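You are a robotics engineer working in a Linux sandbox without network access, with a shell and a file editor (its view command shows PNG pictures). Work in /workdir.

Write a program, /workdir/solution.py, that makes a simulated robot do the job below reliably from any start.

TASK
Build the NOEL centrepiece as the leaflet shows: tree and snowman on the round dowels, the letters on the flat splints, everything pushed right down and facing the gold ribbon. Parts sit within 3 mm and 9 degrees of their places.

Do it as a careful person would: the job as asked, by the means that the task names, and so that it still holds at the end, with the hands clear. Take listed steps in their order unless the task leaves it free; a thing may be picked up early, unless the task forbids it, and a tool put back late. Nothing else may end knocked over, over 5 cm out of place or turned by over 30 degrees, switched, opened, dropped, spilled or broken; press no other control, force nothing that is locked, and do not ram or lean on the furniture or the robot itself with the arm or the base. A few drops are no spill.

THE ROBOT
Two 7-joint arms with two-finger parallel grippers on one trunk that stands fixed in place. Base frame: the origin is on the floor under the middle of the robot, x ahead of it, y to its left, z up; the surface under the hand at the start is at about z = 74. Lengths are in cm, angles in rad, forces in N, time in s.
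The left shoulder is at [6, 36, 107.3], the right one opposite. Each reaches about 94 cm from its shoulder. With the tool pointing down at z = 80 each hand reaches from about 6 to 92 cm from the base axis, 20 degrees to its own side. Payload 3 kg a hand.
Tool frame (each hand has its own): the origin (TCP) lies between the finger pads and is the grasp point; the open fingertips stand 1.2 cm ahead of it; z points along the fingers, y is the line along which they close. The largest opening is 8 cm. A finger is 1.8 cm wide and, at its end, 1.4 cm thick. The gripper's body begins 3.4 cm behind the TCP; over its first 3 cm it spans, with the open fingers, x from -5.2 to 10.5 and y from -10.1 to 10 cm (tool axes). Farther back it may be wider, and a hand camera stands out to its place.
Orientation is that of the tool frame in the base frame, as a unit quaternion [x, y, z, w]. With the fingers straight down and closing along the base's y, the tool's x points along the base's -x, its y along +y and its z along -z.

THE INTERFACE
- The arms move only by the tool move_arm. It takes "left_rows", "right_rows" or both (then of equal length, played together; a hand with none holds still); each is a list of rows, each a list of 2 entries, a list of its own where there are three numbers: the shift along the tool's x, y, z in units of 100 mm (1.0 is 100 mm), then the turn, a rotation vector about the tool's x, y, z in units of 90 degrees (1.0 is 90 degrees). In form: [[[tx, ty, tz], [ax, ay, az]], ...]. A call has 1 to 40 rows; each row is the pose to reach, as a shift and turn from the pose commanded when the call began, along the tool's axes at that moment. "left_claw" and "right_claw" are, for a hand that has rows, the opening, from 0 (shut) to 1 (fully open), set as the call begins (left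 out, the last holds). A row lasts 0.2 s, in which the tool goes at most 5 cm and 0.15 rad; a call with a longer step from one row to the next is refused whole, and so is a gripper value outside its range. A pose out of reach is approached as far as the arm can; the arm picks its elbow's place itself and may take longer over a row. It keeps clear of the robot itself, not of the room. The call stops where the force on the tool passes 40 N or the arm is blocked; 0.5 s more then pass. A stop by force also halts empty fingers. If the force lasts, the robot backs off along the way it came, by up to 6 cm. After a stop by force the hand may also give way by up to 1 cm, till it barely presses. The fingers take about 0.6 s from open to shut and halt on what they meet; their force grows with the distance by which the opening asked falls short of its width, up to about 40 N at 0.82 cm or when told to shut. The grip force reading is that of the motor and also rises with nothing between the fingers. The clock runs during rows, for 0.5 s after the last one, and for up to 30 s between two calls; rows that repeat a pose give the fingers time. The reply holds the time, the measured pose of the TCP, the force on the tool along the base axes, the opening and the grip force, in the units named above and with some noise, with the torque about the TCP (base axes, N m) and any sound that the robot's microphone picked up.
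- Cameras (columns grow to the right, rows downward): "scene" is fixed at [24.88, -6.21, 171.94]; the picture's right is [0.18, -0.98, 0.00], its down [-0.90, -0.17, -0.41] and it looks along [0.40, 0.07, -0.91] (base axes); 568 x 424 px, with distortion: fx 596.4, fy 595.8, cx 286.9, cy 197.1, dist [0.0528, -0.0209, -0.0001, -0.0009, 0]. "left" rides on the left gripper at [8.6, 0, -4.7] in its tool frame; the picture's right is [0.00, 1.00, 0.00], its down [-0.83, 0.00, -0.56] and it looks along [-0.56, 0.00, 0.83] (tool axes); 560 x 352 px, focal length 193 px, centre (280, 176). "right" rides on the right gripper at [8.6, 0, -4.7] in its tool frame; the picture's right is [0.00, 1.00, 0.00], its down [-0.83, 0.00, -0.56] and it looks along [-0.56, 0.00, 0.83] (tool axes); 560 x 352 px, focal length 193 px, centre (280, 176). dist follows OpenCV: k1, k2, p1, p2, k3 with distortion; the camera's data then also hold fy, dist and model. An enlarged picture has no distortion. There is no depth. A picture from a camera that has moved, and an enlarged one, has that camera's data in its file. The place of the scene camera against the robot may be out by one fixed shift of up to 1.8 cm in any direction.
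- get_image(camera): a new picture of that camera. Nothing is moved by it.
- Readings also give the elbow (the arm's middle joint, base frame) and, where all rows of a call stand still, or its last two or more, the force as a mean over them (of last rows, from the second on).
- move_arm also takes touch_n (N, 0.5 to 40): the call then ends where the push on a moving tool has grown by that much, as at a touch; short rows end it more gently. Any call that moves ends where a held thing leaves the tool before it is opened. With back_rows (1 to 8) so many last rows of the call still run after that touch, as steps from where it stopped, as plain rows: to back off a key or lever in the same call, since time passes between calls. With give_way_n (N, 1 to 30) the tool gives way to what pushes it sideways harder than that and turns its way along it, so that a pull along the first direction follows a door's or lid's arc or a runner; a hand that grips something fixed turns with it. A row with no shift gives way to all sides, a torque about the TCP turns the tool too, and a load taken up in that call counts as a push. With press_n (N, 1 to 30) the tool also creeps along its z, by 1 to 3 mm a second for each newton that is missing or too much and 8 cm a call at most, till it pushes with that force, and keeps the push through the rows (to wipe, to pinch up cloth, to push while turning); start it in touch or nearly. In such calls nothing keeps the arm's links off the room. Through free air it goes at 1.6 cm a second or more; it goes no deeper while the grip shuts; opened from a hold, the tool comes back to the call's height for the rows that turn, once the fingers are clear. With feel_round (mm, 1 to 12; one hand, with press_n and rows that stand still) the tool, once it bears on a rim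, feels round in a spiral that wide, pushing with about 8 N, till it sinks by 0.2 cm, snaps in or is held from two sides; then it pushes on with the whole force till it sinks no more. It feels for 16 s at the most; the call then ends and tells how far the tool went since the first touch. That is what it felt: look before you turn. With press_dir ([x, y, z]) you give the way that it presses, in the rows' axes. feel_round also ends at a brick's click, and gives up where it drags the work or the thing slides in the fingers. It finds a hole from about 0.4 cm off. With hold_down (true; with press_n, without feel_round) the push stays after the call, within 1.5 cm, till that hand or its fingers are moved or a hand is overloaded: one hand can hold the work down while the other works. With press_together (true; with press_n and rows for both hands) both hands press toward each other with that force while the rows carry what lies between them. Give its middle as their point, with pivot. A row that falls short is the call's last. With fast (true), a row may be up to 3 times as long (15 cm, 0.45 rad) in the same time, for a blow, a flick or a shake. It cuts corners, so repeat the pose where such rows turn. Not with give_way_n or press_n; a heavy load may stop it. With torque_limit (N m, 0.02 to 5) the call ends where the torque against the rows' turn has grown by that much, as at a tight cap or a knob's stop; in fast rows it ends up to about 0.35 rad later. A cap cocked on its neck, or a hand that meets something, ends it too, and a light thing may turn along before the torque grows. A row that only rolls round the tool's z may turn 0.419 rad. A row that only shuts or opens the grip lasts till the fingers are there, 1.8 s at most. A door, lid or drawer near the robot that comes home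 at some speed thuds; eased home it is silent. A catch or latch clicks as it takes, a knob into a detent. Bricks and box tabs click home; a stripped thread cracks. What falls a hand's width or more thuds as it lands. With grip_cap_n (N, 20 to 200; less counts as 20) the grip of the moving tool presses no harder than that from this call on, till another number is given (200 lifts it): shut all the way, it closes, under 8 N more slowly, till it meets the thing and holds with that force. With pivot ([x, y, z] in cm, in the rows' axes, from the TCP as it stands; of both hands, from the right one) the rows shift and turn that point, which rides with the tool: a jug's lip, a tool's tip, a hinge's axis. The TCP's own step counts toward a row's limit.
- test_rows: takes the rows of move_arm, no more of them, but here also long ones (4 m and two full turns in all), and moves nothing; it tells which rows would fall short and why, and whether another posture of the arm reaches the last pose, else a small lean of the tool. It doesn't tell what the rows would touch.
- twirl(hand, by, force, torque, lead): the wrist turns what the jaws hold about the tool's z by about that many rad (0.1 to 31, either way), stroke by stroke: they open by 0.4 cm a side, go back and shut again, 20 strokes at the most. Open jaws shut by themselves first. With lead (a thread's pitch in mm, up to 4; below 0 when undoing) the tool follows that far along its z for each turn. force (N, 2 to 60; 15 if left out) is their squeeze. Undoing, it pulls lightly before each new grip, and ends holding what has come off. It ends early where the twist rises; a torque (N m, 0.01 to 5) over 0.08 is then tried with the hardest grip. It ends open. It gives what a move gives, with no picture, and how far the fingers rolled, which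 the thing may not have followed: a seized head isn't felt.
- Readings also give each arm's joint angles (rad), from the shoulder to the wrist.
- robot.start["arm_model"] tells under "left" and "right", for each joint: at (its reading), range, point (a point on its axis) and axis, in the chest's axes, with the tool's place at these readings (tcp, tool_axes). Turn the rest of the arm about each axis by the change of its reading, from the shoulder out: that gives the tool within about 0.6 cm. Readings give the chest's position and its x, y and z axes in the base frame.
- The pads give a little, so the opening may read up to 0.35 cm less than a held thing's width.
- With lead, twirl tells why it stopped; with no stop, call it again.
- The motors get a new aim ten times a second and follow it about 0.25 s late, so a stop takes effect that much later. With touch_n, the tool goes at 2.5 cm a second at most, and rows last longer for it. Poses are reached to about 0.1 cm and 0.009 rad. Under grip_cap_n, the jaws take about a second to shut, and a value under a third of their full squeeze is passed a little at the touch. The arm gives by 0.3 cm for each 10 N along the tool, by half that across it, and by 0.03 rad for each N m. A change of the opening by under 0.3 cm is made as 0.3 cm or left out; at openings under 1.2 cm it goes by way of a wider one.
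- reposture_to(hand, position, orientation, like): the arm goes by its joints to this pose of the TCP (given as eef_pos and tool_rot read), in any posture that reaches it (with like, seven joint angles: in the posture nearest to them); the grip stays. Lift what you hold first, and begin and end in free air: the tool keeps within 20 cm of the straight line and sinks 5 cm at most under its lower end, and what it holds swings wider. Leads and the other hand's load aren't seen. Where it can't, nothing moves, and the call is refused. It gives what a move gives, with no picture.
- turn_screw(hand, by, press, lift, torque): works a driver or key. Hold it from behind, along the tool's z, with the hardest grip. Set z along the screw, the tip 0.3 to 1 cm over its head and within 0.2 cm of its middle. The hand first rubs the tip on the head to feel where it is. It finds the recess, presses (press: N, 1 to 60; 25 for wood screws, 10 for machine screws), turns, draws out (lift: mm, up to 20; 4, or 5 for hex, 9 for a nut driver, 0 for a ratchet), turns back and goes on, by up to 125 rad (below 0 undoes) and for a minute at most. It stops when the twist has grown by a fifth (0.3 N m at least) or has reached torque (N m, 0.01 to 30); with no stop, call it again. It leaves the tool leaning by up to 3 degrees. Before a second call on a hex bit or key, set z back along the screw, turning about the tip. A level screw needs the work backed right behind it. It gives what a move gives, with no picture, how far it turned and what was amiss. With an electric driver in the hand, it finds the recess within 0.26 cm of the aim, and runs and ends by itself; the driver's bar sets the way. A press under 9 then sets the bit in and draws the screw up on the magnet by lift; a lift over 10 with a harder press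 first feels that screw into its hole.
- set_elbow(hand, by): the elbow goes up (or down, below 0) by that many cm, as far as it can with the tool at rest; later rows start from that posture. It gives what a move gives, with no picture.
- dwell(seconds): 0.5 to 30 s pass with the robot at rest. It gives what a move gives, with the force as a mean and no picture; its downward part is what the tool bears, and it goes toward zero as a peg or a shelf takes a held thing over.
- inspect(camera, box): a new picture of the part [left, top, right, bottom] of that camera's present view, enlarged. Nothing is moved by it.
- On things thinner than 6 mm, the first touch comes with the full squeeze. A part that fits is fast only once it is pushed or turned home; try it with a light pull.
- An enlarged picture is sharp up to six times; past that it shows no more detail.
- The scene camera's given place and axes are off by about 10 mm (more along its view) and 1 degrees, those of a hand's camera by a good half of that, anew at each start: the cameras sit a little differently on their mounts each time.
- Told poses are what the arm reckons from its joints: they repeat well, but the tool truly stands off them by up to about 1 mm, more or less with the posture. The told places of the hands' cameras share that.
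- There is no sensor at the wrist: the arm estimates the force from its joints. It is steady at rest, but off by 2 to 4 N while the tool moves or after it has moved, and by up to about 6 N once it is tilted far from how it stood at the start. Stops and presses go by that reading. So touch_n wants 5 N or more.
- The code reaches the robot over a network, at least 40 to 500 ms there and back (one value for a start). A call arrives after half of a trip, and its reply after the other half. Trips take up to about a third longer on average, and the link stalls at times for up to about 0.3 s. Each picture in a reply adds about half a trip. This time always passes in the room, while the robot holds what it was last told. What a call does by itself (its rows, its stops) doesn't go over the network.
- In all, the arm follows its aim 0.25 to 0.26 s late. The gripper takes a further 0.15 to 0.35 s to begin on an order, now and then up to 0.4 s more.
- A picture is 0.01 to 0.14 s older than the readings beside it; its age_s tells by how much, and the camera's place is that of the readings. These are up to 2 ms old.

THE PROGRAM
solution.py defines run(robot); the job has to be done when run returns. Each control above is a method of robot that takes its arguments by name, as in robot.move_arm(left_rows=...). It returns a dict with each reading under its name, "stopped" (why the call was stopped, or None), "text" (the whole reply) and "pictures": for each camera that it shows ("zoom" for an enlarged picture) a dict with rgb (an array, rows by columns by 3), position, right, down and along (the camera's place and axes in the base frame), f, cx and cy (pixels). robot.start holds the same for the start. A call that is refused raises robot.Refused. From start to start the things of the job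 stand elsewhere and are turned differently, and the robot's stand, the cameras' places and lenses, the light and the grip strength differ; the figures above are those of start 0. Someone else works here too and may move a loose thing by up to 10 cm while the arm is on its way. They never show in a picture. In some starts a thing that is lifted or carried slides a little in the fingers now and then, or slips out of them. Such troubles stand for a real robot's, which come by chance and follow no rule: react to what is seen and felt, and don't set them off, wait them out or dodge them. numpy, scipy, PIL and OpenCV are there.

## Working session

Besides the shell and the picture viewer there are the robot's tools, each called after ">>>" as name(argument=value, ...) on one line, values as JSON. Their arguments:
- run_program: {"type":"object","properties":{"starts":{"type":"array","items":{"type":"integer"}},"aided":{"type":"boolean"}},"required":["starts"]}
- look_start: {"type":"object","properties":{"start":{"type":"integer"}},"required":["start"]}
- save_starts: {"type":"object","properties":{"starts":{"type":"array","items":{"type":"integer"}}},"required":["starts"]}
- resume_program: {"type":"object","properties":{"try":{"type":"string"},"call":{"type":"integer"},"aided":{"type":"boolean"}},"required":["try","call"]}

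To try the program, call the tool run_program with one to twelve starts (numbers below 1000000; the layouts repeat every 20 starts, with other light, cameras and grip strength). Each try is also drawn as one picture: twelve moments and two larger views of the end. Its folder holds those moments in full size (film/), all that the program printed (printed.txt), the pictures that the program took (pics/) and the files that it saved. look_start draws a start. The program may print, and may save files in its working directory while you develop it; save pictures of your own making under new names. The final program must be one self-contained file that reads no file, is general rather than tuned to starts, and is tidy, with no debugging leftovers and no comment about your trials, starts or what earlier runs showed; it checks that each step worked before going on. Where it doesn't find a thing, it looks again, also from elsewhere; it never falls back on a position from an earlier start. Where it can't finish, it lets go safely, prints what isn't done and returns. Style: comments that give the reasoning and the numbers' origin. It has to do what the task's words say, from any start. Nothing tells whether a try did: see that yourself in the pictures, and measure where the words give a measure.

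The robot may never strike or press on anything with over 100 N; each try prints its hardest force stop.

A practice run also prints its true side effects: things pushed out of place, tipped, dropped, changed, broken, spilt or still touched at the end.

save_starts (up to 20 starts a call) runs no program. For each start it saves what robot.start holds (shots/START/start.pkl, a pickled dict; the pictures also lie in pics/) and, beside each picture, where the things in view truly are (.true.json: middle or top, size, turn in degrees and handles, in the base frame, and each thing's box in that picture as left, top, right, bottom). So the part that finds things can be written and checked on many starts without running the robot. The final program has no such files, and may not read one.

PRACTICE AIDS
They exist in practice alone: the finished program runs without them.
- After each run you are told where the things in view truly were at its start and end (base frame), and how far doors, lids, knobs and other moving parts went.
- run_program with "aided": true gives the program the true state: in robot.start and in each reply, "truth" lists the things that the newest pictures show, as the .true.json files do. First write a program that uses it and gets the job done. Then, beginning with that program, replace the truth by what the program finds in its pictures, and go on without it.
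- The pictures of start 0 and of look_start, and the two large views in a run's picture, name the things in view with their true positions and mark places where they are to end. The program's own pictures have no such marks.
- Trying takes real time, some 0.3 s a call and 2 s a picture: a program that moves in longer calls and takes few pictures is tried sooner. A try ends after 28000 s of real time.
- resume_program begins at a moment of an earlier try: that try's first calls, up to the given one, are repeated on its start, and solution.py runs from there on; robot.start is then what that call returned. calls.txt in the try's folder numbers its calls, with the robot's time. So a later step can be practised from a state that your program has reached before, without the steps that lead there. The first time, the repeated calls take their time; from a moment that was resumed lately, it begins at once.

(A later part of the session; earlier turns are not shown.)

```bash
cd /workdir/dev; cat lg.sh; ls ../runs/050_start71 | head -30; ./lg.sh 050_start71 | cut -c1-200 | head -150
```

```text
#!/bin/bash
# compact log view: lg.sh RUN from to
grep -v "   test" /workdir/runs/$1/log.txt | awk -v a=${2:-0} -v b=${3:-99999} '$1>=a && $1<=b {$2=""; print}' | grep -v "refit.*True" | sed 's/ seen [0-9]* / /; s/ F \[.*//; s/ q \[.*//; s/ \+/ /g; s/\[ /[/g' | cut -c1-180
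calls.txt
film
film.png
log.txt
ov
pics
printed.txt
solution.py
state_00.pkl
state_01.pkl
state_02.pkl
state_03.pkl
state_04.pkl
state_05.pkl
state_06.pkl
state_07.pkl
state_08.pkl
state_11.pkl
state_12.pkl
27 calib left [45.88 0.02 77.63]
76 calib right [45.9 -0.08 77.65]
100 find: missing [] found cpu 49
100 == BUILD 0 the tree's dowel
103 PICK the tree's dowel left cost 0.77 w 0.6 open 2.0 at [0. 0. 8.8] from [59.3 25.1 80.3] yaw -59 to [48.4 7.2 75.5] yaw -75 lean [0. -0.] rise 0.00
114 close 0.00 True 0.51 42.2
115 hand w 0.51 N 42.2 rel [-0.01 0. -0.02] [0. 0. 0.] [3] sc 0.91 n 1 z 83.94
118 hand w 0.51 N 42.6 rel [0.01 0. 0.01] [0. -0.3 0. ] [4] sc 0.90 n 1 z 87.78
122 DROPPED at [53.33 15.36 89.59]
122 MISHAP step test drop
158 find: missing [] found [("the tree's dowel", [51.1, 15.3, 76.7], 72)] cpu 41
170 study the tree's dowel (array([51.1, 15.3, 76.8]), 'up', array([-0.7 , -0.64, 0.32]), 'yaw -138') [6] sc 0.92 d [0.01 0.02 0.04] r [-1.9 -1.4 0.8] n1
171 PICK the largest tier left cost 0.63 w 5.6 open 7.0 at [0. 0. 1.2] from [50.8 19. 75.8] yaw -45 to [45.9 31. 74.8] yaw -45 lean [0. -0.] rise 0.00
184 close 4.80 True 4.83 1.5
185 hand w 4.83 N 1.5 rel [-0.03 0.01 0.01] [0.1 0.5 -0.3] [9] sc 0.93 n 1 z 76.42
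188 hand w 4.83 N 1.3 rel [-0.04 0.01 0.01] [0. 0.5 -0.2] [10] sc 0.89 n 1 z 80.33
193 hand w 4.83 N 1.3 rel [-0.03 0.01 0. ] [0.2 0.4 0.3] [11] sc 0.90 n 1 z 77.88
195 let go w 4.83 1.4
211 study the tree's dowel (array([51.2, 15.3, 76.8]), 'up', array([-0.72, -0.62, 0.31]), 'yaw -140') [12] sc 0.95 d [0.09 -0.05 0. ] r [-0.6 -0.8 -1.5] n1
212 PICK the tree's dowel left cost 0.59 w 0.6 open 2.0 at [-1. 0. 3.5] from [51.2 15.3 76.8] yaw 40 to [55.1 18.6 75.1] yaw 40 lean [-12. 14.] rise 0.00
223 close 0.00 True 0.45 41.4
224 hand w 0.45 N 41.4 rel [-0.09 -0. -0.84] [-0. -0.5 0.1] [15] sc 0.98 n 1 z 76.72
227 hand w 0.45 N 41.9 rel [-0.09 -0. -0.84] [-0. -0.5 0.1] [16] sc 0.98 n 1 z 79.70
230 untwist left [-0.41 -0.19 0.59 2.28 0.13 1.02 0.11]
231 hand w 0.45 N 42.5 rel [-0.08 -0.01 -0.84] [0. -0.4 0.2] [17] sc 0.94 n 1 z 106.00
235 hand w 0.45 N 42.0 rel [-0.08 -0.01 -0.85] [-0. -0.4 0.2] [18] sc 0.93 n 1 z 104.82
236 PRESENT the tree's dowel right cost 0.66 w 0.6 open 1.8 at [0. 0. 8.8] from [51.2 15.3 76.8] yaw 60 to [48.4 7.2 75.5] yaw 60 lean [21. -12.] rise 0.00 giver z [0. -0.91 -0.42]
241 close 0.00 True 0.51 41.5
244 withdraw left [(1.15, 0.0, array([-1.4, -1.8, 0.8])), (0.51, 42.3, array([2.5, -0.3, 2. ]))]
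251 hand w 0.51 N 42.0 rel [-0.02 0.03 -0.05] [0.1 0. -0.2] [19] sc 0.98 n 1 z 106.06
260 sight [0.05 -0. 0. ]
263 hand w 0.51 N 42.5 rel [-0.03 0.03 -0.04] [0.1 -0. -0.2] [20] sc 0.93 n 1 z 90.69
265 hand w 0.51 N 41.9 rel [-0.01 0.03 -0.05] [0.1 -0.2 -0.2] [21] sc 0.90 n 1 z 87.88
269 hand w 0.51 N 41.9 rel [-0.03 0.03 -0.04] [0.1 -1.3 -0.2] [22] sc 0.89 n 3 z 86.08
269 sink 0.55 True foot [0.14 0.2 -0.04]
272 hand w 0.51 N 41.7 rel [-0. -0. 0.] [0. 0. 0.] [23] sc 0.93 n 1 z 84.50
272 sink 0.8 True foot [0.01 0.01 -0.02]
272 let go w 0.51 41.7
285 examine the tree's dowel (array([0.13, -0. , -0.02]), 'yaw -167.4 tilt 0.3') [24] sc 0.96 seen 47
285 == BUILD 1 the snowman's dowel
288 untwist right [-0.12 -0.64 -0.28 2.27 -0.17 1.49 -0.34]
289 PICK the snowman's dowel left cost 0.85 w 0.6 open 2.0 at [0. 0. 8.8] from [59.1 28.9 80.2] yaw -59 to [48.4 -7.2 75.5] yaw -90 lean [0. -0.] rise 0.00
299 close 0.00 True 0.51 42.0
300 hand w 0.51 N 42.0 rel [0.03 0. 0.01] [0. 0. 0.] [27] sc 0.87 n 1 z 83.90
303 hand w 0.51 N 41.6 rel [0.04 0.01 0. ] [-0. 1.3 -0. ] [28] sc 0.89 n 1 z 87.86
307 DROPPED at [52.27 6.01 89.83]
307 MISHAP step test drop
343 find: missing [] found [("the snowman's dowel", [57.8, 4.1, 75.1], 90)] cpu 3
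355 study the snowman's dowel (array([57.8, 4.1, 75.2]), 'up', array([-0.25, -0.97, 0. ]), 'yaw -105') [30] sc 0.96 d [0.01 0.02 0.05] r [1.7 5.7 -0.1] n1
356 PICK the snowman's dowel left cost 1.09 w 0.6 open 2.0 at [1. 0. 2.] from [57.8 4.1 75.2] yaw -105 to [56.4 -1.1 75.2] yaw -105 lean [-0. 0.] rise 0.00
364 STOP row 19 (left hand): the force on the tool changed by as much as was asked [] [56.94, 0.75, 76.11] [-2.6, -1.5, 1.0]
367 close 0.00 True 0.45 42.4
368 hand w 0.45 N 42.4 rel [0.07 -0.01 -0.48] [-0. -0. 0.] [33] sc 0.98 n 1 z 76.07
371 hand w 0.45 N 41.7 rel [0.05 -0.01 -0.48] [0. 0.2 0. ] [34] sc 0.95 n 1 z 84.70
374 hand w 0.45 N 41.7 rel [0.05 0. -0.44] [0. 0.5 -0.1] [35] sc 0.97 n 1 z 105.97
378 hand w 0.45 N 42.0 rel [0.07 0. -0.44] [-0. 0.1 -0.1] [36] sc 0.94 n 1 z 105.05
379 PRESENT the snowman's dowel right cost 0.40 w 0.6 open 1.8 at [0. 0. 8.8] from [57.8 4.2 75.2] yaw 60 to [48.4 -7.2 75.5] yaw 60 lean [10. -6.] rise 0.00 giver z [0. -0.81 -0.5
384 close 0.00 True 0.53 41.6
387 withdraw left [(1.15, 0.1, array([-1.3, -0.1, 1.4])), (0.53, 42.6, array([1.8, -1.9, 0. ]))]
394 hand w 0.53 N 42.2 rel [0.02 0.03 0. ] [0.1 0.4 -0.1] [37] sc 0.96 n 1 z 106.05
403 sight [0.05 -0.01 0. ]
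406 hand w 0.53 N 42.1 rel [0.01 0.03 0. ] [0.1 0.2 -0. ] [38] sc 0.93 n 1 z 90.81
408 hand w 0.53 N 42.2 rel [0.01 0.03 0.01] [0.1 0.2 0.1] [39] sc 0.95 n 1 z 87.89
412 hand w 0.53 N 42.0 rel [-0.01 0.03 0. ] [0.1 -1.1 -0. ] [40] sc 0.96 n 3 z 86.17
412 sink 0.55 True foot [0.11 0.21 -0.01]
415 hand w 0.53 N 41.7 rel [-0. -0. -0.] [0. 0. 0.] [41] sc 0.97 n 1 z 84.56
415 sink 0.8 True foot [0.05 0.07 0.03]
415 let go w 0.53 41.7
428 examine the snowman's dowel (array([0.08, 0. , 0.02]), 'yaw 28.7 tilt 0.3') [42] sc 0.95 seen 47
428 == BUILD 2 the largest tier
431 untwist right [-0.12 -0.64 -0.29 2.27 -0.17 1.49 -0.34]
432 PICK the largest tier left cost 1.08 w 5.6 open 7.0 at [0. 0. 1.2] from [45.9 31. 75.8] yaw -30 to [48.4 7.2 77.6] yaw -75 lean [0. -0.] rise 4.26
446 close 4.80 True 4.88 2.5
447 hand w 4.88 N 2.5 rel [-0.05 0.01 -0.05] [-0.1 0.5 -0.4] [45] sc 0.90 n 1 z 76.36
450 hand w 4.88 N 2.5 rel [-0.06 0.01 -0.05] [-0.1 0.5 -0.4] [46] sc 0.89 n 1 z 79.35
459 sight [0.05 0.08 0.03] [47] sc 0.98 d [-0.08 0.09 0.05] r [0.2 -0.2 -0.1] n1
462 hand w 4.88 N 2.4 rel [-0.08 0.01 -0.04] [-0.2 0.5 -0.1] [48] sc 0.90 n 1 z 91.91
464 hand w 4.88 N 2.5 rel [-0.09 0.01 -0.03] [-0.3 0.3 -0.3] [49] sc 0.87 n 1 z 89.12
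468 hand w 4.88 N 3.1 rel [-0.09 0. -0.03] [-0.5 0.4 -0.8] [50] sc 0.86 n 3 z 87.52
468 sink 0.55 True foot [0.04 0.03 0.13]
472 let go w 5.29 1.3
485 examine the largest tier (array([0.05, 0.1 , 0.03]), 'yaw -43.6 tilt 0.0') [51] sc 0.90 seen 77
485 == BUILD 3 the large tier
486 PICK the large tier left cost 0.83 w 4.6 open 6.0 at [0. 0. 1.2] from [34.9 16.2 75.8] yaw -86 to [48.4 7.2 79.6] yaw -75 lean [0. -0.] rise 2.31
499 close 3.80 True 3.87 3.2
500 hand w 3.87 N 3.2 rel [0.02 0. -0.02] [-0.6 0.3 -0. ] [54] sc 0.89 n 1 z 76.43
503 hand w 3.87 N 3.0 rel [0.03 0. -0.03] [-0.5 0.4 -0. ] [55] sc 0.85 n 1 z 79.34
512 sight [0.04 0.07 0.04] [56] sc 0.96 d [-0.01 -0.02 0.01] r [-0.2 -0. 0. ] n1
515 hand w 3.87 N 2.5 rel [0.01 0.01 -0.02] [-0.6 0.3 0. ] [57] sc 0.88 n 1 z 91.93
517 hand w 3.87 N 3.0 rel [0.01 0.01 -0.02] [-0.6 0.2 0. ] [58] sc 0.87 n 1 z 89.17
521 hand w 3.87 N 2.7 rel [0.01 0.01 -0.01] [-0.5 0.1 -0.1] [59] sc 0.85 n 3 z 87.52
521 sink 0.55 True foot [0.08 0. 0.1 ]
525 let go w 4.28 0.0
538 examine the large tier (array([0.01, 0.1 , 0.05]), 'yaw 61.8 tilt 0.2') [60] sc 0.78 seen 61
538 == BUILD 4 the small tier
539 PICK the small tier left cost 0.85 w 3.6 open 5.0 at [0. 0. 1.2] from [62.8 33.5 75.7] yaw -89 to [48.4 7.2 81.6] yaw -75 lean [0. -0.] rise 0.32
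547 STOP row 4 (left hand): the held thing left the tool [] [62.81, 33.4, 76.4] [-1.2, -2.4, 0.6]
552 close 2.95 True 2.98 2.4
553 hand w 2.98 N 2.4 rel [-0.03 0.01 -0.06] [0.2 1. 0.2] [63] sc 0.91 n 1 z 76.36
556 hand w 2.98 N 1.9 rel [-0.05 0.01 -0.05] [0.1 0.9 0. ] [64] sc 0.87 n 1 z 79.36
565 sight [0.05 0.07 0.03] [65] sc 0.96 d [0. 0. -0.01] r [0. 0. 0.1] n1
568 hand w 2.98 N 2.2 rel [-0.06 0.01 -0.04] [0.2 0.8 0.1] [66] sc 0.89 n 1 z 91.91
570 hand w 2.98 N 2.2 rel [-0.06 0.01 -0.05] [-0. 1. 0.1] [67] sc 0.84 n 1 z 89.15
574 hand w 2.98 N 2.4 rel [-0.07 0.01 -0.12] [0.1 1.1 0. ] [68] sc 0.83 n 3 z 87.40
574 sink 0.55 True foot [-0.07 -0.06 0.1 ]
578 let go w 3.31 2.2
591 examine the small tier (array([0.05, 0.14, 0.06]), 'yaw 14.6 tilt 0.1') [69] sc 0.77 seen 47
591 == BUILD 5 the smallest tier
592 PICK the smallest tier left cost 0.86 w 2.6 open 4.0 at [0. 0. 1.2] from [47. 24.6 75.8] yaw -57 to [48.4 7.2 83.6] yaw -75 lean [0. -0.] rise 0.00
602 close 0.00 True 1.51 17.5
603 hand w 1.51 N 17.5 rel [0.15 0.01 0.01] [-0.3 1.8 0.1] [72] sc 0.90 n 1 z 76.44
606 hand w 1.51 N 17.7 rel [0.14 0. 0.01] [-0.3 1.8 0.1] [73] sc 0.90 n 1 z 79.34
615 sight [0.02 0.12 0.03] [74] sc 0.95 d [-0.02 0.02 -0. ] r [-0.2 -0.1 0.1] n1
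618 hand w 1.51 N 17.7 rel [0.14 0.01 0.01] [-0.3 1.7 0.1] [75] sc 0.85 n 1 z 91.97
620 hand w 1.51 N 17.7 rel [0.13 0.01 0.02] [-0.2 1.7 0.1] [76] sc 0.82 n 1 z 89.25
624 hand w 1.51 N 17.1 rel [0.13 0.01 0.02] [-0.2 2.1 0.1] [77] sc 0.85 n 3 z 87.63
624 sink 0.55 True foot [0.01 -0.03 0.18]
625 let go w 2.43 21.5
638 examine the smallest tier (array([-0.07, 0.1 , 0.07]), 'yaw -15.2 tilt 0.2') [78] sc 0.73 seen 38
638 == BUILD 6 the star
639 PICK the star left cost 0.81 w 1.0 open 2.4 at [0. 0. 3.2] from [59.2 17. 77. ] yaw -90 to [48.4 7.2 85.6] yaw -90 lean [0. -0.] rise 0.00
649 close 0.00 True 0.97 25.6
650 hand w 0.97 N 25.6 rel [0.09 0.01 -0.09] [-0.1 0.2 -0. ] [81] sc 0.77 n 1 z 78.28
653 hand w 0.97 N 25.7 rel [0.11 0.01 -0.1 ] [-0.1 -0. 0.1] [82] sc 0.77 n 1 z 81.23
662 sight [-0.03 0.08 0.02] [83] sc 0.89 d [-0.04 -0.07 -0.01] r [-0.3 -0.1 0.1] n1
665 hand w 0.97 N 26.3 rel [0.1 0. -0.09] [-0. 0.1 0.6] [84] sc 0.72 n 1 z 93.89
667 hand w 0.97 N 26.0 rel [0.12 0. -0.11] [-0.1 -0.1 0.5] [85] sc 0.72 n 48 z 91.06
671 hand w 0.97 N 25.6 rel [0.11 0.01 -0.1 ] [-0.1 0.4 0.2] [86] sc 0.68 n 50 z 89.23
671 sink 0.55 True foot [0.02 -0.01 -0.08]
674 hand w 0.97 N 26.1 rel [0.11 0.01 -0.1 ] [-0.1 0.3 0.3] [87] sc 0.65 n 50 z 89.08
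674 sink 0.8000000000000007 True foot [0.07 -0.08 0.14]
674 let go w 0.97 26.1
687 examine the star (array([0.02, -0.09, 0.05]), 'yaw -179.2 tilt 0.1') [88] sc 0.80 seen 68
687 == BUILD 7 the body
701 study the body (array([57.9, -12.1, 77.1]), 'up', array([0., 0., 1.]), 'yaw 155') [89] sc 0.86 d [0.03 0.02 0.05] r [0.5 -0.4 0.3] n1
704 untwist right [-0.13 -0.63 -0.27 2.26 -0.16 1.5 -0.35]
705 PICK the body right cost 1.44 w 5.0 open 6.4 at [-0. -0. 2.2] from [57.9 -12.1 77.1] yaw -160 to [48.4 -7.2 77.6] yaw 45 lean [-8. 8.] rise 3.21
714 STOP row 4 (right hand): the held thing left the tool [] [57.86, -12.09, 77.45] [4.5, -1.7, 1.6]
720 close 4.00 True 4.05 4.0
721 hand w 4.05 N 4.0 rel [0.02 0.02 0.1 ] [-0.3 -1. -1.5] [92] sc 0.79 n 1 z 77.53
724 hand w 4.05 N 3.8 rel [0.01 0.02 0.21] [-0.5 -0.8 -1.7] [93] sc 0.79 n 1 z 80.49
726 STOP ['heard: thud'] [51.54, -8.82, 92.22] [4.9, 0.3, 0.2]
728 DROPPED at [51.48 -8.77 92.29]
728 MISHAP step test drop
741 untwist right [-0.12 -0.63 -0.29 2.26 -0.17 1.49 -0.34]
765 find: missing [] found [('the body', [65.5, 0.1, 76.3], 137)] cpu 3
768 untwist right [-0.12 -0.64 -0.29 2.26 -0.17 1.5 -0.34]
780 study the body (array([65.5, 0.3, 76.4]), 'up', array([-0.68, -0.17, -0.72]), 'yaw 116') [95] sc 0.81 d [-0.02 0.15 0.1 ] r [5.2 2.4 2.2] n1
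783 untwist left [-0.12 -0.63 -0.28 2.26 -0.16 1.49 -0.34]
784 planned in 15
```

```bash
cd /workdir/dev; ./lg.sh 050_start71 784 1700 | cut -c1-200 | head -150; cat ../runs/050_start71/printed.txt | head -50
```

```text
784 planned in 15
784 PICK the body left cost 4.64 w 5.0 open 5.8 at [0. -0.3 2. ] from [65.5 0.3 76.4] yaw 15 to [60.7 -0.6 79.4] yaw -59 lean [-34. 5.] rise 0.95
793 STOP row 4 (left hand): the held thing left the tool [] [65.38, 0.4, 77.13] [-2.9, -1.9, 0.4]
798 close 4.00 True 3.99 1.7
799 hand w 3.99 N 1.7 rel [0.02 0.08 0.03] [-1. -0.9 3.9] [98] sc 0.77 n 1 z 77.09
802 hand w 3.99 N 1.3 rel [0.02 0.15 0.04] [0.2 1.6 13.3] [99] sc 0.77 n 78 z 80.43
807 hand w 3.99 N 1.6 rel [0.05 0.15 0.04] [0.2 3.6 15.2] [100] sc 0.66 n 78 z 88.05
809 let go w 3.99 1.3
851 find: missing [] found [('the body', [61.6, -3.6, 77.3], 62)] cpu 2
851 study the body (array([61.6, -3.6, 77.3]), 'up', array([-0.53, 0.71, 0.46]), 'yaw 36')
854 untwist right [-0.12 -0.63 -0.29 2.26 -0.17 1.5 -0.34]
855 PICK the body right cost 3.04 w 5.0 open 6.4 at [-0. -0. 2.2] from [61.6 -3.6 77.3] yaw 126 to [48.4 -7.2 77.6] yaw 90 lean [36. -0.] rise 2.85
868 close 4.00 True 4.04 0.9
869 hand w 4.04 N 0.9 rel [0. 0.03 0.05] [0. 1.2 -0.1] [104] sc 0.73 n 1 z 77.50
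872 hand w 4.04 N 1.2 rel [0.04 0.03 0.04] [0.1 13.9 -0.1] [105] sc 0.80 n 19 z 80.52
881 sight [0.02 0.01 0.08] [106] sc 0.96 d [-0.06 -0.01 0.06] r [-0. -0.3 -0.2] n1
884 hand w 4.09 N 3.7 rel [0.27 0.02 0.41] [0.1 17.4 -0.6] [107] sc 0.91 n 2 z 92.89
886 hand w 4.06 N 3.0 rel [0.33 0.03 0.48] [0.1 20.8 -0.7] [108] sc 0.89 n 1 z 90.63
888 MISHAP insert it has slid too far in the fingers
888 MISHAP step it has slid too far in the fingers
891 PUT AWAY
897 hand w 4.05 N 2.2 rel [0.63 0.03 0.94] [0.1 17.6 -0.6] [109] sc 0.86 n 2 z 80.01
899 let go w 4.05 1.9
916 study the body (array([59.9, -9. , 77.3]), 'up', array([-0.48, -0.41, -0.77]), 'yaw -53') [110] sc 0.91 d [0.03 0.02 -0.05] r [-2.3 -1.1 0. ] n1
917 PICK the body right cost 0.51 w 5.0 open 6.4 at [-0. -0. 2.2] from [59.9 -9. 77.3] yaw -26 to [61. -8.1 79. ] yaw -26 lean [-4. -6.] rise 0.00
926 STOP row 4 (right hand): the held thing left the tool [] [59.97, -8.84, 77.52] [2.7, -1.7, 1.7]
931 close 4.00 True 4.0 1.9
932 hand w 4.0 N 1.9 rel [0.44 -0.27 -0.63] [1.7 -12.8 -15. ] [113] sc 0.65 n 78 z 77.56
936 refit the body False [114] sc 0.22 d [0.2 0.15 0.05] r [0.1 0.1 11. ] n1
936 MISHAP pick it has moved
936 MISHAP pick it has moved
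936 MISHAP step it has moved
964 find: missing [] found [('the body', [60.0, -8.5, 77.2], 36)] cpu 3
976 study the body (array([60. , -8.5, 77.3]), 'up', array([0.33, 0.52, 0.78]), 'yaw -40') [116] sc 0.87 d [0.02 0.01 0.04] r [-1.1 2.4 0. ] n1
977 PICK the body right cost 2.89 w 5.0 open 6.4 at [-0. -0. 2.2] from [60. -8.5 77.3] yaw 52 to [48.4 -7.2 77.6] yaw 90 lean [36. -0.] rise 2.85
990 close 4.00 True 4.04 1.8
991 hand w 4.04 N 1.8 rel [0.09 0.02 -0.06] [-0.1 1.1 -0.2] [119] sc 0.80 n 1 z 77.56
994 hand w 4.04 N 1.4 rel [0.05 0.02 -0.03] [-0.1 0.8 0.1] [120] sc 0.81 n 1 z 80.56
1003 sight [0.01 0.03 0.06] [121] sc 0.97 d [-0. 0.01 -0.02] r [-0.1 -0.1 0. ] n1
1006 hand w 4.04 N 1.1 rel [0.07 0.03 -0.02] [0. 1.1 -0.2] [122] sc 0.64 n 78 z 92.97
1008 hand w 4.04 N 1.6 rel [0.11 0.02 0.06] [-0.1 0.7 0.4] [123] sc 0.87 n 1 z 90.23
1012 hand w 4.04 N 2.1 rel [0.1 0.03 0.05] [-0. 0.8 0.2] [124] sc 0.79 n 3 z 88.61
1012 sink 0.55 True foot [-0.01 -0.05 0.07]
1016 let go w 4.74 0.0
1045 examine the body (array([0.05, -0.03, 0.05]), 'yaw -0.2 tilt 6.1') [125] sc 0.80 seen 152
1045 == BUILD 8 the head
1057 study the head (array([59.5, -25.3, 76.6]), 'up', array([0., -0., 1.]), 'yaw -56') [126] sc 0.86 d [0.01 0.01 0.08] r [-0.4 -0. -0.3] n1
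1058 PICK the head right cost 2.25 w 3.9 open 4.7 at [-0. -0. 1.8] from [59.5 -25.3 76.6] yaw -11 to [48.4 -7.2 82.1] yaw 45 lean [-8. 8.] rise 0.00
1066 STOP row 4 (right hand): the held thing left the tool [] [59.81, -25.61, 76.95] [2.0, 0.4, 2.1]
1071 close 2.90 True 2.92 1.7
1072 hand w 2.92 N 1.7 rel [0.02 0.03 0.09] [0. -0.5 -1.1] [129] sc 0.88 n 1 z 77.01
1075 hand w 2.92 N 2.1 rel [0.02 0.02 0.09] [0. -0.5 -1.1] [130] sc 0.86 n 1 z 79.98
1077 STOP ['heard: thud'] [53.53, -15.56, 91.38] [2.4, -2.3, -1.3]
1079 DROPPED at [53.62 -15.64 91.45]
1079 MISHAP step test drop
1113 find: missing [] found [('the head', [65.0, -14.9, 75.8], 125)] cpu 3
1125 study the head (array([65.5, -15. , 76.5]), 'up', array([0.7 , -0.36, -0.61]), 'yaw -74') [132] sc 0.74 d [-0.01 0.02 0.11] r [2.5 0.4 4.2] n1
1126 PICK the head right cost 2.01 w 3.9 open 5.3 at [-0. -0. 1.8] from [65.5 -15. 76.5] yaw 173 to [63.9 -14.6 77.3] yaw 173 lean [-9. -45.] rise 0.00
1140 close 2.90 True 2.97 3.0
1141 hand w 2.97 N 3.0 rel [-0.03 0.12 0.08] [0. -1.1 -0.4] [135] sc 0.58 n 78 z 76.46
1144 hand w 2.95 N 3.3 rel [-0.04 0.12 0.09] [0.1 -1.3 -0.2] [136] sc 0.62 n 78 z 80.46
1147 untwist right [-0.41 -0.19 0.59 2.28 0.13 1.03 0.11]
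1148 hand w 2.95 N 2.9 rel [-0.04 0.12 0.09] [-0. -0.5 -0.6] [137] sc 0.51 n 78 z 105.94
1152 hand w 2.95 N 2.7 rel [-0.04 0.13 0.09] [0. -0.1 0. ] [138] sc 0.64 n 78 z 105.02
1153 PRESENT the head left cost 0.59 w 3.9 open 5.1 at [-0. -0. 1.8] from [65.5 -15.1 76.4] yaw -45 to [48.4 -7.2 82.1] yaw -45 lean [0. -0.] rise 0.00 giver z [-0. 1. -0.01] taker
1161 close 2.87 True 2.98 4.3
1162 STOP row 3 (left hand): the held thing left the tool [] [54.01, -0.02, 105.06] [0.6, -2.0, 0.3]
1164 withdraw right [(2.91, 4.4, array([-1.1, -2.8, 3.3])), (4.51, 1.2, array([-0.9, -1.8, -1.1]))]
1165 STOP ['heard: thud'] [54.03, -3.0, 105.08] [1.1, -0.9, 2.6]
1171 untwist left [-0.41 -0.18 0.6 2.27 0.12 1.03 0.11]
1174 hand w 2.82 N 0.0 n 0 z 106.03
1174 MISHAP in_hand it is not in the hand
1174 MISHAP hand_over it is not in the hand
1174 MISHAP step it is not in the hand
1210 find: missing ['the head'] found [] cpu 2
1234 find: missing [] found [('the head', [48.6, 0.6, 79.1], 82)] cpu 2
1248 study the head (array([48.2, 0.1, 79.3]), 'up', array([-0.67, 0.73, -0.14]), 'yaw 11') [141] sc 0.73 d [-0. 0.04 0.02] r [4.2 0.6 -1.2] n1
1248 DRAG the head [48.18 0.12 79.29]
1255 dragged to [46.7 -0.37 84.73]
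1279 find: missing ['the head'] found [] cpu 3
1303 find: missing [] found [('the head', [48.3, 0.3, 79.2], 92)] cpu 2
1315 study the head (array([47.9, -0.3, 79.2]), 'up', array([0.72, -0.69, -0.03]), 'yaw 85') [145] sc 0.81 d [0.05 -0. -0.06] r [5.5 -9.2 -1.1] n1
1315 DRAG the head [47.85 -0.25 79.25]
1322 dragged to [50.64 -0.62 84.5 ]
1348 find: missing [] found [('the head', [47.8, -0.4, 79.2], 89)] cpu 2
1360 study the head (array([47.8, -0.4, 79.3]), 'up', array([0.73, -0.68, -0.03]), 'yaw 86') [148] sc 0.84 d [0.02 0.02 0.01] r [5.7 -9.6 -0.2] n1
1360 DRAG the head [47.82 -0.37 79.28]
1363 untwist right [-0.12 -0.64 -0.29 2.26 -0.17 1.5 -0.34]
1370 dragged to [49.48 -0.62 84.63]
1396 find: missing [] found [('the head', [48.3, -0.8, 79.2], 66)] cpu 2
1408 study the head (array([48.2, -1. , 79.4]), 'up', array([0.67, -0.6 , -0.43]), 'yaw 73') [151] sc 0.80 d [-0. 0. 0.07] r [-1.3 -0.8 -1.4] n1
1408 DRAG the head [48.24 -0.95 79.38]
1415 dragged to [45.82 -1.33 84.56]
1439 find: missing [] found [('the head', [47.9, -0.9, 79.2], 115)] cpu 3
1451 study the head (array([47.9, -0.9, 79.3]), 'up', array([0.67, -0.62, -0.41]), 'yaw 74') [154] sc 0.77 d [-0. 0.01 0.03] r [5.5 3.3 4.6] n1
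1452 PICK the head right cost 2.91 w 3.9 open 5.3 at [0.1 0.3 1.5] from [47.9 -0.9 79.3] yaw 69 to [47.1 0.4 80.3] yaw 69 lean [-3. -16.] rise 0.00
1460 STOP row 4 (right hand): the held thing left the tool [] [48.12, -0.54, 80.22] [4.5, -0.3, 0.8]
1465 close 2.90 True 2.97 3.0
1466 hand w 2.97 N 3.0 rel [0.17 -0.23 0.08] [0.6 -13.1 1.8] [157] sc 0.65 n 78 z 80.25
1469 hand w 2.97 N 2.8 rel [0.16 -0.21 0.11] [0.9 -13.1 1.5] [158] sc 0.83 n 1 z 87.19
1472 untwist right [-0.4 -0.19 0.59 2.28 0.12 1.02 0.11]
1473 hand w 2.97 N 2.5 rel [0.19 -0.23 0.07] [1.2 -13.3 2.4] [159] sc 0.77 n 1 z 106.02
1477 hand w 2.97 N 2.5 rel [0.19 -0.23 0.07] [1.3 -13.4 2.5] [160] sc 0.83 n 1 z 104.91
1478 PRESENT the head left cost 2.56 w 3.9 open 5.1 at [-0. -0. 1.8] from [47.9 -0.9 79.3] yaw 30 to [48.4 -7.2 82.1] yaw 30 lean [0. -0.] rise 0.00 giver z [0.35 0.84 -0.42] taker
1486 close 2.90 True 3.23 15.3
1489 withdraw right [(2.92, 3.2, array([-3. , -0.6, 1.7])), (4.46, 0.0, array([1.2, 1.2, 0.4]))]
1496 hand w 2.94 N 3.1 rel [0.01 0.01 0.13] [0.7 2.4 -5.2] [161] sc 0.82 n 1 z 106.05
1496 PUT AWAY
1502 hand w 2.94 N 3.0 rel [0.09 0.02 0.1 ] [1.1 3.9 -5.8] [162] sc 0.87 n 1 z 78.81
1504 let go w 2.94 2.8
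1520 study the head (array([60. , 3.9, 76.6]), 'up', array([0., 0., 1.]), 'yaw -91') [163] sc 0.85 d [0.07 -0.06 0.06] r [-0.3 -0.8 -1.3] n1
1523 untwist left [-0.12 -0.63 -0.28 2.26 -0.17 1.5 -0.34]
1524 PICK the head right cost 1.07 w 3.9 open 5.3 at [-0. -0. 1.8] from [60. 3.9 76.6] yaw -46 to [48.4 -7.2 82.1] yaw 45 lean [0. -0.] rise 0.00
1532 STOP row 4 (right hand): the held thing left the tool [] [60.01, 3.33, 76.85] [4.2, -1.4, 0.4]
1537 close 2.90 True 2.9 1.8
1538 hand w 2.9 N 1.8 rel [0.03 0.03 -0.02] [0.2 -0.2 -1.2] [166] sc 0.76 n 1 z 76.91
1541 hand w 2.9 N 1.6 rel [0.01 0.03 -0.01] [0.3 -0.1 -1.1] [167] sc 0.95 n 1 z 79.88
1550 sight [0.07 0.04 0.03] [168] sc 0.98 d [0.04 0.03 -0.03] r [0.1 0.1 -0.1] n1
1553 hand w 2.9 N 2.1 rel [-0.01 0.03 0.01] [0.2 -0. -1.1] [169] sc 0.93 n 1 z 92.50
1555 hand w 2.9 N 2.5 rel [-0. 0.03 0. ] [0.2 -0. -1. ] [170] sc 0.89 n 1 z 89.71
1559 hand w 2.95 N 5.1 rel [-0. 0.03 -0.09] [0.5 0.1 -1. ] [171] sc 0.89 n 3 z 88.02
1559 sink 0.55 True foot [0. -0.03 0.14]
1563 let go w 3.64 2.0
1588 examine the head (array([0. , -0.04, 0.05]), 'yaw -1.2 tilt 0.4') [172] sc 0.88 seen 67
1588 == BUILD 11 the N's splint
1591 untwist right [-0.12 -0.64 -0.28 2.26 -0.17 1.5 -0.34]
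1592 PICK the N's splint left cost 1.63 w 0.3 open 1.7 at [0. 0. 3.] from [39.3 26.6 76.4] yaw -91 to [42.2 10.6 75.5] yaw -90 lean [-24. 0.] rise 0.48
1602 close 0.00 True 0.2 42.1
1603 hand w 0.2 N 42.1 rel [0.11 0. 0.08] [0. 0. 0.] [175] sc 0.00 n 1 z 78.23
1606 hand w 0.2 N 41.9 rel [0.15 0. 0.07] [0.9 0.6 0.8] [176] sc 0.77 n 3 z 81.13
1610 DROPPED at [40.21 21.28 86.72]
1610 MISHAP step test drop
1646 find: missing [] found [("the N's splint", [41.4, 25.7, 75.9], 53)] cpu 34
1658 study the N's splint (array([41.4, 25.7, 75.9]), 'up', array([-0.81, 0. , 0.59]), 'yaw 1') [178] sc 0.91 d [-0.01 -0. -0.06] r [10.7 -0.9 -8.4] n1
1659 PICK the N's splint left cost 2.58 w 0.8 open 2.2 at [-1. 0. 0.4] from [41.4 25.7 75.9] yaw 0 to [40.1 25.7 76.8] yaw 0 lean [-1. 36.] rise 0.00
1667 STOP row 17 (left hand): the force on the tool changed by as much as was asked [] [41.02, 25.69, 77.54] [-1.0, -1.0, -0.7]
1670 close 0.00 True 0.68 41.6
1671 hand w 0.68 N 41.6 rel [-0.04 0. -0.21] [0. 0. 0.] [181] sc 0.98 n 1 z 77.51
1674 hand w 0.68 N 41.8 rel [-0.04 0. -0.21] [0. 0. 0.] [182] sc 0.96 n 1 z 80.70
1677 hand w 0.68 N 41.7 rel [-0.04 0. -0.21] [0. 0. 0.] [183] sc 0.99 n 1 z 105.90
1681 hand w 0.68 N 41.8 rel [-0.04 0. -0.21] [0. 0. 0.] [184] sc 0.94 n 1 z 104.85
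1682 PRESENT the N's splint right cost 1.36 w 0.8 open 2.0 at [0. 0. 3.] from [41.4 25.7 75.9] yaw -0 to [42.2 10.6 75.5] yaw -0 lean [-0. -12.] rise 0.35 giver z [0. -0.8 -0.6] ta
1687 close 0.00 True 0.7 42.1
1690 withdraw left [(1.36, 0.1, array([-1. , -2.9, -0.5])), (0.7, 41.8, array([3.9, 0.1, 1.2]))]
1697 hand w 0.7 N 41.9 rel [-0.09 0.01 -0.17] [0. 0.8 -0.4] [185] sc 0.92 n 1 z 105.98
the tree's dowel test drop
>> the tree's dowel True steps 4 time 301
the snowman's dowel test drop
>> the snowman's dowel True steps 3 time 194
the body test drop
the body it has slid too far in the fingers
the body it has moved
>> the body True steps 6 time 511
the head test drop
the head it is not in the hand
>> the head True steps 9 time 795
the N's splint test drop
>> the N's splint True steps 3 time 214
the E's splint test drop
>> the E's splint True steps 3 time 186
Not done: the hat, the O's splint, the L's splint, the N, the L, the O, the E
```

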